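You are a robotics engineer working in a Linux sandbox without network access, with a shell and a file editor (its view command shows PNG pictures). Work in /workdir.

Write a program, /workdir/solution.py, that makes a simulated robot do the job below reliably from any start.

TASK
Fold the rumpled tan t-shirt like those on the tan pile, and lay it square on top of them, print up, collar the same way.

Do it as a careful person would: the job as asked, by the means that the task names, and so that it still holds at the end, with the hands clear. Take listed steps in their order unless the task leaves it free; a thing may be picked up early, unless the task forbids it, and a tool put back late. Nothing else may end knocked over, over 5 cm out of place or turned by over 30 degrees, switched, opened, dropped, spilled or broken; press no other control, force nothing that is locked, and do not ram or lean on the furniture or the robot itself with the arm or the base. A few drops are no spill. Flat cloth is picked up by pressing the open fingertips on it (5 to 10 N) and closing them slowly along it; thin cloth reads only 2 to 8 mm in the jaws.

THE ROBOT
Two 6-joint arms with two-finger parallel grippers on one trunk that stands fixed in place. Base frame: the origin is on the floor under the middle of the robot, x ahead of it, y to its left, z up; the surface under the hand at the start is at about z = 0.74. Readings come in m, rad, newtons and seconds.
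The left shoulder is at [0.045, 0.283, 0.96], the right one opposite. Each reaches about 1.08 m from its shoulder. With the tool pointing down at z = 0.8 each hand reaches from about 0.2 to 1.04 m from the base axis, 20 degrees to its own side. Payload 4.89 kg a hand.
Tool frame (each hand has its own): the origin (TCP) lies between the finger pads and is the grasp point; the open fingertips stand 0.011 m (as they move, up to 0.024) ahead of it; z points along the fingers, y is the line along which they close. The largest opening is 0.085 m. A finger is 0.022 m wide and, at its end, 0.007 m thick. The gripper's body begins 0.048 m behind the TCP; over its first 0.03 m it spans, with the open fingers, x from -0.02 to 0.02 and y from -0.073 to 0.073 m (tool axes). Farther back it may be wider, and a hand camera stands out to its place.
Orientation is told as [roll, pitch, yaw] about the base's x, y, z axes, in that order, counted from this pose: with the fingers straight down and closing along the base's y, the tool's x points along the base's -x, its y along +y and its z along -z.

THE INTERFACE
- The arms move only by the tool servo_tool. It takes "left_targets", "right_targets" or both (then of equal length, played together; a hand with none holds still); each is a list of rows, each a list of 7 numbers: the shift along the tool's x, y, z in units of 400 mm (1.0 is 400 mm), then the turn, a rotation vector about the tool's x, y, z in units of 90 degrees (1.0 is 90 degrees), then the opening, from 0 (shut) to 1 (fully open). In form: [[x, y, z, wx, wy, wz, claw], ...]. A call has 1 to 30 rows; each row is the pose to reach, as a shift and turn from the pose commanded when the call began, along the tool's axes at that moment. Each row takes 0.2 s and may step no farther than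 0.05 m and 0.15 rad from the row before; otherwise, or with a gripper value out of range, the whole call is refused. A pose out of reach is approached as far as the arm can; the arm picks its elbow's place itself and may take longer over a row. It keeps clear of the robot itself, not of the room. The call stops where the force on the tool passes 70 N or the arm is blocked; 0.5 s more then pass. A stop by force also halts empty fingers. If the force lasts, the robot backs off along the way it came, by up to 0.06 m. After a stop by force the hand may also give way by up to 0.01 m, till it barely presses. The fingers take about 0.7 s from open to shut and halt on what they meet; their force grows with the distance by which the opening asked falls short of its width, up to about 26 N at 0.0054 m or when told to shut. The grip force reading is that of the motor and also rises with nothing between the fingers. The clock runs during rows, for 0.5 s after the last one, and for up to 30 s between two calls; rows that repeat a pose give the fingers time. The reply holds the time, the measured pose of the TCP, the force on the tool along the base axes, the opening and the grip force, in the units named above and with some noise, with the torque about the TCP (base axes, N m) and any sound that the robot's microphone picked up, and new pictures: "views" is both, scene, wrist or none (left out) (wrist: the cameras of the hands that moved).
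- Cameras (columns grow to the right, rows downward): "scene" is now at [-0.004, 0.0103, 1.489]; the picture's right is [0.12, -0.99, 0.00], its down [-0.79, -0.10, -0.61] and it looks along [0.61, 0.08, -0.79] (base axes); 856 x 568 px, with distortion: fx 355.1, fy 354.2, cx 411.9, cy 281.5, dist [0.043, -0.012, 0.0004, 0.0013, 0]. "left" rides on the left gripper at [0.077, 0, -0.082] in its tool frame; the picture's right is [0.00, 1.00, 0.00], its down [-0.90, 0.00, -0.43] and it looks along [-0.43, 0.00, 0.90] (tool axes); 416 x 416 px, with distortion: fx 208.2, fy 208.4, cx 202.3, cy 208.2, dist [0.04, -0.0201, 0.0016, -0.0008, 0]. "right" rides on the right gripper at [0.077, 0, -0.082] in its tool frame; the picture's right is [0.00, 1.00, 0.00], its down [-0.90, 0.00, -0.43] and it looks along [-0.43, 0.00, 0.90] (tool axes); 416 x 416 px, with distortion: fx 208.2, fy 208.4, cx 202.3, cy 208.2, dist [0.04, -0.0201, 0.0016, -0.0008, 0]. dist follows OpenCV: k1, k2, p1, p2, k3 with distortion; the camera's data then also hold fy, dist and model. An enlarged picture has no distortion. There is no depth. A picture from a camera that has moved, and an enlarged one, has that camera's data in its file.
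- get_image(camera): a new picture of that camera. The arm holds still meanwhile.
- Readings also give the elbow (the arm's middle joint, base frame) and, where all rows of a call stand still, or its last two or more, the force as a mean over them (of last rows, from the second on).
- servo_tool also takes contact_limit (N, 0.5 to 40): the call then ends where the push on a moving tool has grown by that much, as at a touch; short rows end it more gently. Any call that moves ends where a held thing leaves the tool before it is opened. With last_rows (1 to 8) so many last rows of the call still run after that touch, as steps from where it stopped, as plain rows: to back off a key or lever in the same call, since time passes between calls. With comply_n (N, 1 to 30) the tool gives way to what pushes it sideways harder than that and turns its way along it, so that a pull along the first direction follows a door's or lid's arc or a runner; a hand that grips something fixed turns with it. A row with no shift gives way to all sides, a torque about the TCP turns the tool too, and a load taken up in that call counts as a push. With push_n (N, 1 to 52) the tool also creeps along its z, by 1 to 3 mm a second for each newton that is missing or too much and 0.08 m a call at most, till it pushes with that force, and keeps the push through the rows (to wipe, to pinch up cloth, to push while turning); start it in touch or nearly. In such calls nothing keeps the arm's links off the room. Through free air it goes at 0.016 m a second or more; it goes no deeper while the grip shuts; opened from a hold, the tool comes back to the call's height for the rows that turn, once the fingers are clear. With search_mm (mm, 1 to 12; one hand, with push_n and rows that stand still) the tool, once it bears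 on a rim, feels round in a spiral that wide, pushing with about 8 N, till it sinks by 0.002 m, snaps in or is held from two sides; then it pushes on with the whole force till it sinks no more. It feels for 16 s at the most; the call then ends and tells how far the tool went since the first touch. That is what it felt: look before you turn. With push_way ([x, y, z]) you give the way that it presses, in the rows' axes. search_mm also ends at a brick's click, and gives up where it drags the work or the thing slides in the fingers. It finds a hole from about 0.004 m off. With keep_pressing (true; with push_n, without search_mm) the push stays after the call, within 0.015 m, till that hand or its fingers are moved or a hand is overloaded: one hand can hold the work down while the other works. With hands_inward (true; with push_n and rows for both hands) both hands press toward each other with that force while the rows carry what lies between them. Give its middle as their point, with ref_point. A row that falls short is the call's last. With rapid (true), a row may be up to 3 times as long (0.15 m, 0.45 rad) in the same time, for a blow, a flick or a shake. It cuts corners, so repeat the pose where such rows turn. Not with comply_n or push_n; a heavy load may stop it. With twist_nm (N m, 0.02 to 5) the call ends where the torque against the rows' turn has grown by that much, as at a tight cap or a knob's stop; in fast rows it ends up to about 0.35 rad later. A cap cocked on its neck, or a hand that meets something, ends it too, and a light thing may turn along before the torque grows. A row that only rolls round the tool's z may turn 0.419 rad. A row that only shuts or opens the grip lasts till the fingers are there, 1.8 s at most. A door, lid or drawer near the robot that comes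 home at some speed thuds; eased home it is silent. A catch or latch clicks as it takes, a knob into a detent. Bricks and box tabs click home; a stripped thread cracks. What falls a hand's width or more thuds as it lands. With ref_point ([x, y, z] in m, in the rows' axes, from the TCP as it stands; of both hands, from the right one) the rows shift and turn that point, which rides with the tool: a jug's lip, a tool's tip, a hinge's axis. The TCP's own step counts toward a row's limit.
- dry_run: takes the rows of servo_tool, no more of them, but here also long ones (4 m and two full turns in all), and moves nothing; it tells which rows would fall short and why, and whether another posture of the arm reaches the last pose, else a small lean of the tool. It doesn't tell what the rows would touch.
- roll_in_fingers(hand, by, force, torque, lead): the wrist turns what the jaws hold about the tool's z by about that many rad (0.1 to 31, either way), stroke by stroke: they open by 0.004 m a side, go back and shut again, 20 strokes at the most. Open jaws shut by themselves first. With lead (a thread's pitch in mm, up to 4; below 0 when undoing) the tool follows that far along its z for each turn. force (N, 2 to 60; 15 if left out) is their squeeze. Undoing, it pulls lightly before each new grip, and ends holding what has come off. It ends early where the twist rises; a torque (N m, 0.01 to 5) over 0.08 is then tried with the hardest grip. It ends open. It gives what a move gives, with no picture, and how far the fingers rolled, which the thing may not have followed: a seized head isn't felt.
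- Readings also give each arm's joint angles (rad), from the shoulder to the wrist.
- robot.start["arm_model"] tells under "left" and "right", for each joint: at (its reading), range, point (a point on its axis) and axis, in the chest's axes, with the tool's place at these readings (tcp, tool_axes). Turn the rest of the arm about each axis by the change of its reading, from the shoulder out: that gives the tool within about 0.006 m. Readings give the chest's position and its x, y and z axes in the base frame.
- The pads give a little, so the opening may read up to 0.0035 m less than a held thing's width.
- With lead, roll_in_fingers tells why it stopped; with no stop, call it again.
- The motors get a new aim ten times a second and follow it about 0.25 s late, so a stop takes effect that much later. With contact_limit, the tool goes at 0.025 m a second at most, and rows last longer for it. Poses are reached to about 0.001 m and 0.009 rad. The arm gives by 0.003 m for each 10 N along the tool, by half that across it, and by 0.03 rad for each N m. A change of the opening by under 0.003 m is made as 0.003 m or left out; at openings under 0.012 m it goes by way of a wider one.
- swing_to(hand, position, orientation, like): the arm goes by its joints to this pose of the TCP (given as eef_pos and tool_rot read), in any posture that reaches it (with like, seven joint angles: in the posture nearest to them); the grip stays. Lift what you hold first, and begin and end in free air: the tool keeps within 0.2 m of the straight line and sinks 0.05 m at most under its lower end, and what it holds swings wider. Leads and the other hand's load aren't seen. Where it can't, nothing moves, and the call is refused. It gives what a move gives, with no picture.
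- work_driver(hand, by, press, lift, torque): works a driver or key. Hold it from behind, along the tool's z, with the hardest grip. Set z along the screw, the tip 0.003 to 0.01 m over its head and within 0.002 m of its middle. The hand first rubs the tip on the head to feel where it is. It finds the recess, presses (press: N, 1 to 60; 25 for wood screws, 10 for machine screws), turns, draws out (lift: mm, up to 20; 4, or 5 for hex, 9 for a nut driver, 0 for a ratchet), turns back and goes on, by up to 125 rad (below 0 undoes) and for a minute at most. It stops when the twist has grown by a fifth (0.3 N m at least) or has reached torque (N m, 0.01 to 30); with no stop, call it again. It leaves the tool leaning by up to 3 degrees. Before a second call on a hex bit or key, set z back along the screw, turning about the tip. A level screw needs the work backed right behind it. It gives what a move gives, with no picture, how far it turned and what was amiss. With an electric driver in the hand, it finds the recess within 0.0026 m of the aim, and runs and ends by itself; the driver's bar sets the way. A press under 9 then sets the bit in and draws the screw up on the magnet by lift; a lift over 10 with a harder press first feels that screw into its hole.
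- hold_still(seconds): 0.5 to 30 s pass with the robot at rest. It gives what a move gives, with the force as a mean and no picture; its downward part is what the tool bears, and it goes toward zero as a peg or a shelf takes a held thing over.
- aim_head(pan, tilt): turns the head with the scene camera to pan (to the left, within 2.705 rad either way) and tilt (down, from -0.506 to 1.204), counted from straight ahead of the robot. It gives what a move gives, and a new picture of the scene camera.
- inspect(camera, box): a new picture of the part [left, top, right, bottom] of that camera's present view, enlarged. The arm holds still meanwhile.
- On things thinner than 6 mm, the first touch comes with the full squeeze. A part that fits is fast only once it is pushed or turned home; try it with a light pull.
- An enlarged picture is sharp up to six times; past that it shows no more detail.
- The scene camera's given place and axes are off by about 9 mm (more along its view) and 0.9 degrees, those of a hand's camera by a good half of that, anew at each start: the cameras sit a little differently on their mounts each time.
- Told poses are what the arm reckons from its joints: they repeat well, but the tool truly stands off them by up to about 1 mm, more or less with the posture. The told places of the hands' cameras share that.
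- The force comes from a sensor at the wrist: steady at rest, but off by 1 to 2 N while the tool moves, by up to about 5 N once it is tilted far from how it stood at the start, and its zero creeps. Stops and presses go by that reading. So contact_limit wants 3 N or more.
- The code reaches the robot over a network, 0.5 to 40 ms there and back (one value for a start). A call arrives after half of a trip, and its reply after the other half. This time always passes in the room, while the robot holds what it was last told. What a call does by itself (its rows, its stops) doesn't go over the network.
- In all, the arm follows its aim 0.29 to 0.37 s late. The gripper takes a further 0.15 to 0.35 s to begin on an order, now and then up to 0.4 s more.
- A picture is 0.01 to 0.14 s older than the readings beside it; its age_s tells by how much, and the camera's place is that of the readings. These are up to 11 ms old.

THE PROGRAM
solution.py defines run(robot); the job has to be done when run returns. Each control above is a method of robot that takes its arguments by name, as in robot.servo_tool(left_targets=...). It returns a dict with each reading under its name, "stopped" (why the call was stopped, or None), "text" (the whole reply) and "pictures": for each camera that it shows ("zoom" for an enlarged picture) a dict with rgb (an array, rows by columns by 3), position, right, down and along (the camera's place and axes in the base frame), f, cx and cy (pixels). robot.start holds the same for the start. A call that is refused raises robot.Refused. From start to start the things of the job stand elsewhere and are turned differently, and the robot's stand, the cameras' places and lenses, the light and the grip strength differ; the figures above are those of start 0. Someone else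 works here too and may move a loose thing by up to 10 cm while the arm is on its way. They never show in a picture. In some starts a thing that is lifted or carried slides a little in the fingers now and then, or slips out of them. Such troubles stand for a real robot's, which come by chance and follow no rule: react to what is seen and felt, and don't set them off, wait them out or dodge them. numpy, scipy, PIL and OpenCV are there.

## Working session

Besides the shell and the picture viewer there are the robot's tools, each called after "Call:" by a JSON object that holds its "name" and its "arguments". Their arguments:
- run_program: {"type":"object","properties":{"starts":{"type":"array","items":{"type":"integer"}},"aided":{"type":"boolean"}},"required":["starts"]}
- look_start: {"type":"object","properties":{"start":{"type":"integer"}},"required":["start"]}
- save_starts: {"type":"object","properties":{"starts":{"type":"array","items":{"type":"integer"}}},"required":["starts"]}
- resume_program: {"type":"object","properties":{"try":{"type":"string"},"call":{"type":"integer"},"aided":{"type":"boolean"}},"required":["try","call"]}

Start 0 reads:
time_s: 0.0
left_eef_pos: [0.5077, 0.2359, 1.0382]
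left_tool_rot: [-0.001, 0.0, -0.002]
left_ft_force: [0.0, 0.0, 0.0]
left_ft_torque: [0.0, 0.0, 0.0]
left_opening: 0.0853
left_grip_force: 0.0
left_joint angles: [0.108, -0.03, 0.0, 1.871, 1.841, 1.569, 0.106]
left_elbow: [0.047, 0.4137, 1.3847]
right_eef_pos: [0.7005, -0.2927, 0.9925]
right_tool_rot: [0.0, -0.001, 0.0]
right_ft_force: [0.0, 0.0, 0.0]
right_ft_torque: [0.0, 0.0, 0.0]
right_opening: 0.0853
right_grip_force: 0.1
right_joint angles: [-0.01, 0.398, 0.0, 1.477, 1.876, 1.571, -0.01]
right_elbow: [0.225, -0.415, 1.3521]
chest position: [0.0, 0.0001, 0.9601]
chest axes: [[1.0, -0.0004, 0.0], [0.0004, 1.0, 0.0], [0.0, 0.0, 1.0]]
head pan, tilt: [0.126, 0.913]
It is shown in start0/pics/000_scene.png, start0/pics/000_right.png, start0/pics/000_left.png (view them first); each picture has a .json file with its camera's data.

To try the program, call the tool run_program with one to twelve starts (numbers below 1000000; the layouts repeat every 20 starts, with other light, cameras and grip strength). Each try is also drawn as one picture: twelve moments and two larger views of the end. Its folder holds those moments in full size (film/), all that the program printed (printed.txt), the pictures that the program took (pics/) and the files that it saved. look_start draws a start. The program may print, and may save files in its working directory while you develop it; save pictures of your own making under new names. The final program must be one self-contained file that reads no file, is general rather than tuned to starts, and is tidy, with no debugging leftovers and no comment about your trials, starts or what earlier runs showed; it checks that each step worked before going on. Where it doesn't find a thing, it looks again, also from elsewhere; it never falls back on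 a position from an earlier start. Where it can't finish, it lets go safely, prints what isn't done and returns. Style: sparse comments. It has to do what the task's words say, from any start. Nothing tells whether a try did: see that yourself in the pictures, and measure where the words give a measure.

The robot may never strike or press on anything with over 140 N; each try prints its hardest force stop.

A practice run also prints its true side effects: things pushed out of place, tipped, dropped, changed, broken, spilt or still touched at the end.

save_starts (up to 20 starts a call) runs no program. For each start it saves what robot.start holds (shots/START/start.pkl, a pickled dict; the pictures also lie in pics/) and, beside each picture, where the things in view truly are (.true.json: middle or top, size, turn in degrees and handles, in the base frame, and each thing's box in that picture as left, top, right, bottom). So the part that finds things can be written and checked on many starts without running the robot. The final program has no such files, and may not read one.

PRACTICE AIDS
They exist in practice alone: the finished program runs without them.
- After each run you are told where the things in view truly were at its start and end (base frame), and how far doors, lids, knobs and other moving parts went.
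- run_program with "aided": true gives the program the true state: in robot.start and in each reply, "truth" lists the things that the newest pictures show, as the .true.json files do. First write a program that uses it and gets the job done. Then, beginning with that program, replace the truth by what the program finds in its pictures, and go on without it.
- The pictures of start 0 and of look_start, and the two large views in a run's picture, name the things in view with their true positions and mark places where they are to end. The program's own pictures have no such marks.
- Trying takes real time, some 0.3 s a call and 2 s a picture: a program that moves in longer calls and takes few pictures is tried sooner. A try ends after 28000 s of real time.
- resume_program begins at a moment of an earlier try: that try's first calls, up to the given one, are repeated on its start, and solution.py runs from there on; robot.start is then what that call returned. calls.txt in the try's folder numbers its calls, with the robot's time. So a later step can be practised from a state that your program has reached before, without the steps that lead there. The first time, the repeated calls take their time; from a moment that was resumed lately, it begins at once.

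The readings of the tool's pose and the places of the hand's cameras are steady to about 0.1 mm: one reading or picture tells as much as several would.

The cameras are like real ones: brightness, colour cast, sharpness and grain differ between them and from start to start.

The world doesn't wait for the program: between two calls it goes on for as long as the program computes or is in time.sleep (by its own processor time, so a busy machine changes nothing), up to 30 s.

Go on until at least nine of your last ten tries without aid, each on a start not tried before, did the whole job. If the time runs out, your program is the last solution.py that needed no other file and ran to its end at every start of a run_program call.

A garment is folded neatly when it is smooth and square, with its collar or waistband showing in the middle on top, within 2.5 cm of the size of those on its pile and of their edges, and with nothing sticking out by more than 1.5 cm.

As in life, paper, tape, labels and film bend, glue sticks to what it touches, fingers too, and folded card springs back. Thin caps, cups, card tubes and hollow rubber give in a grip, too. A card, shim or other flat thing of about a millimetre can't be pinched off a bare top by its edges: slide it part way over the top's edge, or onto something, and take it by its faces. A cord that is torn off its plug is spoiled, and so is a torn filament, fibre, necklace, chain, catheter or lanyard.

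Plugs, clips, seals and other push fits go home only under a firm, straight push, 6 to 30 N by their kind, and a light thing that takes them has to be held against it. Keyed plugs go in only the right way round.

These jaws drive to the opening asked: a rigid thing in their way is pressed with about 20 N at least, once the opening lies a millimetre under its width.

```bash
cd /workdir; ls -laR . | head -50; cat start0/pics/*.json; nproc; free -g; python3 -c "import cv2, scipy, numpy; print(cv2.__version__, scipy.__version__, numpy.__version__)"; pip list 2>/dev/null
```

```text
.:
total 16
drwxr-xr-x  4 agent agent 4096 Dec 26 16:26 .
drwxr-xr-x 22 root  root  4096 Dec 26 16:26 ..
drwxr-xr-x  2 agent agent 4096 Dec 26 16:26 pics
drwxr-xr-x  3 agent agent 4096 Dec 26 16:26 start0

./pics:
total 8
drwxr-xr-x 2 agent agent 4096 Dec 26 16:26 .
drwxr-xr-x 4 agent agent 4096 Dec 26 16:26 ..

./start0:
total 12
drwxr-xr-x 3 agent agent 4096 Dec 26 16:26 .
drwxr-xr-x 4 agent agent 4096 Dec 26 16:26 ..
drwxr-xr-x 2 agent agent 4096 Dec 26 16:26 pics

./start0/pics:
total 1076
drwxr-xr-x 2 agent agent   4096 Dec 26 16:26 .
drwxr-xr-x 3 agent agent   4096 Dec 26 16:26 ..
-rw-r--r-- 1 agent agent    273 Jan  1  1970 000_left.json
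-rw-r--r-- 1 agent agent 206392 Jan  1  1970 000_left.png
-rw-r--r-- 1 agent agent    269 Jan  1  1970 000_right.json
-rw-r--r-- 1 agent agent 250053 Jan  1  1970 000_right.png
-rw-r--r-- 1 agent agent    273 Jan  1  1970 000_scene.json
-rw-r--r-- 1 agent agent 615378 Jan  1  1970 000_scene.png
{"position": [0.4308, 0.236, 1.1198], "right": [0.0018, 1.0, -0.0009], "down": [0.9031, -0.0012, 0.4295], "along": [0.4295, -0.0016, -0.9031], "f": 208.2, "cx": 202.3, "cy": 208.2, "fy": 208.4, "dist": [0.04, -0.0201, 0.0016, -0.0008, 0], "model": "radial", "age_s": 0.045}{"position": [0.624, -0.2936, 1.074], "right": [-0.001, 1.0, 0.0006], "down": [0.9023, 0.0007, 0.4311], "along": [0.4311, 0.001, -0.9023], "f": 208.2, "cx": 202.3, "cy": 208.2, "fy": 208.4, "dist": [0.04, -0.0201, 0.0016, -0.0008, 0], "model": "radial", "age_s": 0.044}{"position": [-0.004, 0.0103, 1.489], "right": [0.1242, -0.9923, 0.0], "down": [-0.7851, -0.0982, -0.6115], "along": [0.6068, 0.0759, -0.7912], "f": 355.1, "cx": 411.9, "cy": 281.5, "fy": 354.2, "dist": [0.043, -0.012, 0.0004, 0.0013, 0], "model": "radial", "age_s": 0.053}2
               total        used        free      shared  buff/cache   available
Mem:               3           0           3           0           0           3
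Swap:              0           0           0
4.12.0 1.16.1 2.3.5
```

View /workdir/start0/pics/000_scene.png

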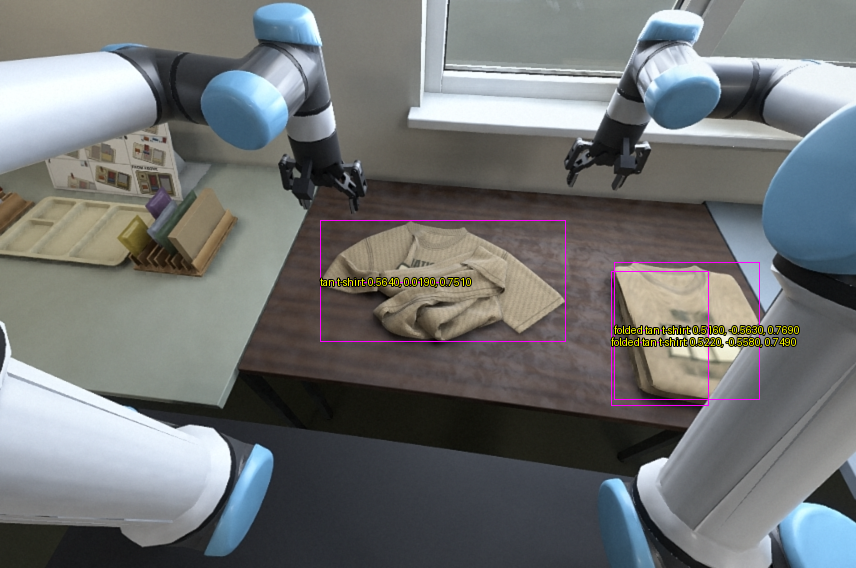

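View /workdir/start0/pics/000_right.png

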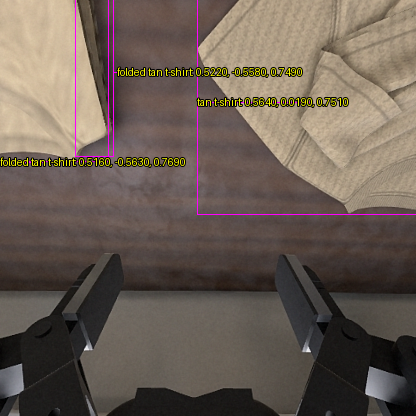

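View /workdir/start0/pics/000_left.png

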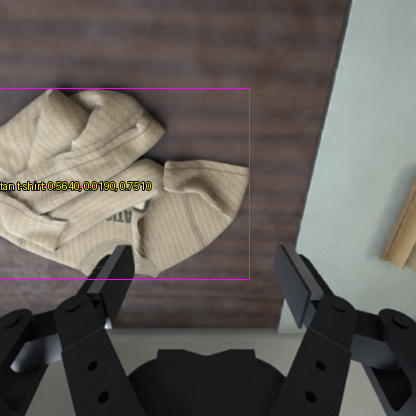

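Call:
{"name": "save_starts", "arguments": {"starts": [0,1,2,3,4,5,6,7,8,9,10,11,12,13,14,15,16,17,18,19]}}

```text
shots/0: start.pkl, pics/000_scene.true.json, pics/000_right.true.json, pics/000_left.true.json
shots/1: start.pkl, pics/000_scene.true.json, pics/000_right.true.json, pics/000_left.true.json
shots/2: start.pkl, pics/000_scene.true.json, pics/000_right.true.json, pics/000_left.true.json
shots/3: start.pkl, pics/000_scene.true.json, pics/000_right.true.json, pics/000_left.true.json
shots/4: start.pkl, pics/000_scene.true.json, pics/000_right.true.json, pics/000_left.true.json
shots/5: start.pkl, pics/000_scene.true.json, pics/000_right.true.json, pics/000_left.true.json
shots/6: start.pkl, pics/000_scene.true.json, pics/000_right.true.json, pics/000_left.true.json
shots/7: start.pkl, pics/000_scene.true.json, pics/000_right.true.json, pics/000_left.true.json
shots/8: start.pkl, pics/000_scene.true.json, pics/000_right.true.json, pics/000_left.true.json
shots/9: start.pkl, pics/000_scene.true.json, pics/000_right.true.json, pics/000_left.true.json
shots/10: start.pkl, pics/000_scene.true.json, pics/000_right.true.json, pics/000_left.true.json
shots/11: start.pkl, pics/000_scene.true.json, pics/000_right.true.json, pics/000_left.true.json
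shots/12: start.pkl, pics/000_scene.true.json, pics/000_right.true.json, pics/000_left.true.json
shots/13: start.pkl, pics/000_scene.true.json, pics/000_right.true.json, pics/000_left.true.json
shots/14: start.pkl, pics/000_scene.true.json, pics/000_right.true.json, pics/000_left.true.json
shots/15: start.pkl, pics/000_scene.true.json, pics/000_right.true.json, pics/000_left.true.json
shots/16: start.pkl, pics/000_scene.true.json, pics/000_right.true.json, pics/000_left.true.json
shots/17: start.pkl, pics/000_scene.true.json, pics/000_right.true.json, pics/000_left.true.json
shots/18: start.pkl, pics/000_scene.true.json, pics/000_right.true.json, pics/000_left.true.json
shots/19: start.pkl, pics/000_scene.true.json, pics/000_right.true.json, pics/000_left.true.json
```

```bash
cd /workdir; ls shots/0 shots/0/pics; cat shots/0/pics/*.true.json; python3 -c "
import pickle
d=pickle.load(open('shots/0/start.pkl','rb'))
for k,v in d.items():
    if k=='pictures':
        for c,p in v.items(): print(c,{a:(b if a!='rgb' else b.shape) for a,b in p.items()})
    else: print(k,repr(v))
"
python3 -c "
import cv2,numpy as np
for j in range(5):
    ims=[cv2.imread(f'shots/{i}/pics/000_scene.png') for i in range(4*j,4*j+4)]
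    print([i.shape for i in ims])
    ims=[cv2.resize(i,(856,568)) for i in ims]
    cv2.imwrite(f'pics/m{j}.png',np.vstack([np.hstack(ims[:2]),np.hstack(ims[2:])]))
"
```

```text
shots/0:
pics
start.pkl

shots/0/pics:
000_left.json
000_left.png
000_left.true.json
000_right.json
000_right.png
000_right.true.json
000_scene.json
000_scene.png
000_scene.true.json
{"time_s": 0.0, "things": [{"name": "tan t-shirt", "centre": [0.564, 0.019, 0.751], "corners": [[0.555, -0.3, 0.742], [0.795, 0.122, 0.742], [0.526, 0.321, 0.742], [0.4, 0.0, 0.75]], "top_z": 0.795, "own_corners": [[0.628, -0.031, 0.764], [0.432, 0.141, 0.764], [0.579, -0.287, 0.741], [0.553, 0.323, 0.741]], "lies_open": 0.46, "neck": [0.775, 0.041, 0.742], "box": [-19, 88, 249, 279]}, {"name": "folded tan t-shirt", "centre": [0.516, -0.563, 0.769], "size": [0.286, 0.372, 0.02], "yaw": -89.0, "tilt": 0, "foot_top_z": [0.76, 0.779]}, {"name": "folded tan t-shirt", "centre": [0.522, -0.558, 0.749], "size": [0.286, 0.372, 0.02], "yaw": -91.0, "tilt": 0, "foot_top_z": [0.736, 0.762]}]}{"time_s": 0.0, "things": [{"name": "tan t-shirt", "centre": [0.564, 0.019, 0.751], "corners": [[0.555, -0.3, 0.742], [0.795, 0.122, 0.742], [0.526, 0.321, 0.742], [0.4, 0.0, 0.75]], "top_z": 0.795, "own_corners": [[0.628, -0.031, 0.764], [0.432, 0.141, 0.764], [0.579, -0.287, 0.741], [0.553, 0.323, 0.741]], "lies_open": 0.46, "neck": [0.775, 0.041, 0.742], "box": [197, -12, 423, 214]}, {"name": "folded tan t-shirt", "centre": [0.516, -0.563, 0.769], "size": [0.286, 0.372, 0.02], "yaw": -89.0, "tilt": 0, "foot_top_z": [0.76, 0.779], "box": [-19, -12, 108, 161]}, {"name": "folded tan t-shirt", "centre": [0.522, -0.558, 0.749], "size": [0.286, 0.372, 0.02], "yaw": -91.0, "tilt": 0, "foot_top_z": [0.736, 0.762], "box": [75, -12, 113, 156]}]}{"time_s":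 0.0, "things": [{"name": "tan t-shirt", "centre": [0.564, 0.019, 0.751], "corners": [[0.555, -0.3, 0.742], [0.795, 0.122, 0.742], [0.526, 0.321, 0.742], [0.4, 0.0, 0.75]], "top_z": 0.795, "own_corners": [[0.628, -0.031, 0.764], [0.432, 0.141, 0.764], [0.579, -0.287, 0.741], [0.553, 0.323, 0.741]], "lies_open": 0.46, "neck": [0.775, 0.041, 0.742], "box": [320, 220, 565, 341]}, {"name": "folded tan t-shirt", "centre": [0.516, -0.563, 0.769], "size": [0.286, 0.372, 0.02], "yaw": -89.0, "tilt": 0, "foot_top_z": [0.76, 0.779], "box": [614, 262, 759, 399]}, {"name": "folded tan t-shirt", "centre": [0.522, -0.558, 0.749], "size": [0.286, 0.372, 0.02], "yaw": -91.0, "tilt": 0, "foot_top_z": [0.736, 0.762], "box": [611, 271, 708, 405]}]}stopped None
text 'time_s: 0.0\nleft_eef_pos: [0.5077, 0.2359, 1.0382]\nleft_tool_rot: [-0.001, 0.0, -0.002]\nleft_ft_force: [0.0, 0.0, 0.0]\nleft_ft_torque: [0.0, 0.0, 0.0]\nleft_opening: 0.0853\nleft_grip_force: 0.0\nleft_joint angles: [0.108, -0.03, 0.0, 1.871, 1.841, 1.569, 0.106]\nleft_elbow: [0.047, 0.4137, 1.3847]\nright_eef_pos: [0.7005, -0.2927, 0.9925]\nright_tool_rot: [0.0, -0.001, 0.0]\nright_ft_force: [0.0, 0.0, 0.0]\nright_ft_torque: [0.0, 0.0, 0.0]\nright_opening: 0.0853\nright_grip_force: 0.1\nright_joint angles: [-0.01, 0.398, 0.0, 1.477, 1.876, 1.571, -0.01]\nright_elbow: [0.225, -0.415, 1.3521]\nchest position: [0.0, 0.0001, 0.9601]\nchest axes: [[1.0, -0.0004, 0.0], [0.0004, 1.0, 0.0], [0.0, 0.0, 1.0]]\nhead pan, tilt: [0.126, 0.913]'
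time_s 0.0
left_eef_pos [0.5077, 0.2359, 1.0382]
left_tool_rot [-0.001, 0.0, -0.002]
left_ft_force [0.0, 0.0, 0.0]
left_ft_torque [0.0, 0.0, 0.0]
left_opening 0.0853
left_grip_force 0.0
left_joint angles [0.108, -0.03, 0.0, 1.871, 1.841, 1.569, 0.106]
left_elbow [0.047, 0.4137, 1.3847]
right_eef_pos [0.7005, -0.2927, 0.9925]
right_tool_rot [0.0, -0.001, 0.0]
right_ft_force [0.0, 0.0, 0.0]
right_ft_torque [0.0, 0.0, 0.0]
right_opening 0.0853
right_grip_force 0.1
right_joint angles [-0.01, 0.398, 0.0, 1.477, 1.876, 1.571, -0.01]
right_elbow [0.225, -0.415, 1.3521]
chest position [0.0, 0.0001, 0.9601]
chest axes [[1.0, -0.0004, 0.0], [0.0004, 1.0, 0.0], [0.0, 0.0, 1.0]]
head pan, tilt [0.126, 0.913]
scene {'position': array([-0.004 ,  0.0103,  1.489 ]), 'right': array([ 0.1242, -0.9923,  0.    ]), 'down': array([-0.7851, -0.0982, -0.6115]), 'along': array([ 0.6068,  0.0759, -0.7912]), 'f': 355.1, 'cx': 411.9, 'cy': 281.5, 'fy': 354.2, 'dist': array([ 0.043 , -0.012 ,  0.0004,  0.0013,  0.    ]), 'model': 'radial', 'age_s': 0.053, 'rgb': (568, 856, 3)}
right {'position': array([ 0.624 , -0.2936,  1.074 ]), 'right': array([-1.e-03,  1.e+00,  6.e-04]), 'down': array([9.023e-01, 7.000e-04, 4.311e-01]), 'along': array([ 0.4311,  0.001 , -0.9023]), 'f': 208.2, 'cx': 202.3, 'cy': 208.2, 'fy': 208.4, 'dist': array([ 0.04  , -0.0201,  0.0016, -0.0008,  0.    ]), 'model': 'radial', 'age_s': 0.044, 'rgb': (416, 416, 3)}
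left {'position': array([0.4308, 0.236 , 1.1198]), 'right': array([ 1.8e-03,  1.0e+00, -9.0e-04]), 'down': array([ 0.9031, -0.0012,  0.4295]), 'along': array([ 0.4295, -0.0016, -0.9031]), 'f': 208.2, 'cx': 202.3, 'cy': 208.2, 'fy': 208.4, 'dist': array([ 0.04  , -0.0201,  0.0016, -0.0008,  0.    ]), 'model': 'radial', 'age_s': 0.045, 'rgb': (416, 416, 3)}
arm_model {'left': {'at': [0.10838, -0.03019, 0.0, 1.87152, 1.8408, 1.56975, 0.10629], 'range': [[-2.96706, 2.96706], [-1.65806, 1.95477], [0.0, 0.0], [0.03491, 2.86234], [-1.15192, 4.76475], [-2.96706, 2.96706], [-3.05433, 3.05433]], 'point': [[0.06, 0.42, 0.0], [0.0451, 0.2828, 0.0], [0.0451, 0.2828, 0.0], [0.0465, 0.4144, 0.4248], [0.422, 0.3735, 0.32], [0.4083, 0.2473, 0.32], [0.5076, 0.2364, 0.22]], 'axis': [[0.0, 0.0, -1.0], [0.1083, 0.9941, 0.0], [0.0, 0.0, 0.0], [0.1083, 0.9941, 0.0], [-0.1083, -0.9941, 0.0], [0.9941, -0.1083, -0.0005], [0.0006, 0.0009, 1.0]], 'slides': [False, False, False, False, False, False, False], 'tcp': [0.5076, 0.2362, 0.078], 'tool_axes': [[-1.0, 0.0022, 0.0006], [0.0022, 1.0, -0.0009], [-0.0006, -0.0009, -1.0]]}, 'right': {'at': [-0.0103, 0.39846, 0.0, 1.47602, 1.87588, 1.5701, -0.011], 'range': [[-2.96706, 2.96706], [-1.65806, 1.95477], [0.0, 0.0], [0.03491, 2.86234], [-1.15192, 4.76475], [-2.96706, 2.96706], [-3.05433, 3.05433]], 'point': [[0.06, -0.42, 0.0], [0.0614, -0.282, 0.0], [0.0614, -0.282, 0.0], [0.225, -0.4147, 0.3917], [0.599, -0.4186, 0.2744], [0.6003, -0.2916, 0.2744], [0.7005, -0.2926, 0.1746]], 'axis': [[0.0, 0.0, 1.0], [0.0104, 0.9999, 0.0], [0.0, 0.0, 0.0], [0.0104, 0.9999, 0.0], [-0.0104, -0.9999, 0.0], [-0.9999, 0.0104, -0.0013], [0.0014, 0.0007, -1.0]], 'slides': [False, False, False, False, False, False, False], 'tcp': [0.7006, -0.2925, 0.0325], 'tool_axes': [[-1.0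, -0.0006, -0.0014], [-0.0006, 1.0, 0.0007], [0.0014, 0.0007, -1.0]]}}
[(568, 856, 3), (568, 856, 3), (568, 856, 3), (568, 856, 3)]
[(568, 856, 3), (568, 856, 3), (568, 856, 3), (568, 856, 3)]
[(568, 856, 3), (568, 856, 3), (568, 856, 3), (568, 856, 3)]
[(568, 856, 3), (568, 856, 3), (568, 856, 3), (568, 856, 3)]
[(568, 856, 3), (568, 856, 3), (568, 856, 3), (568, 856, 3)]
```

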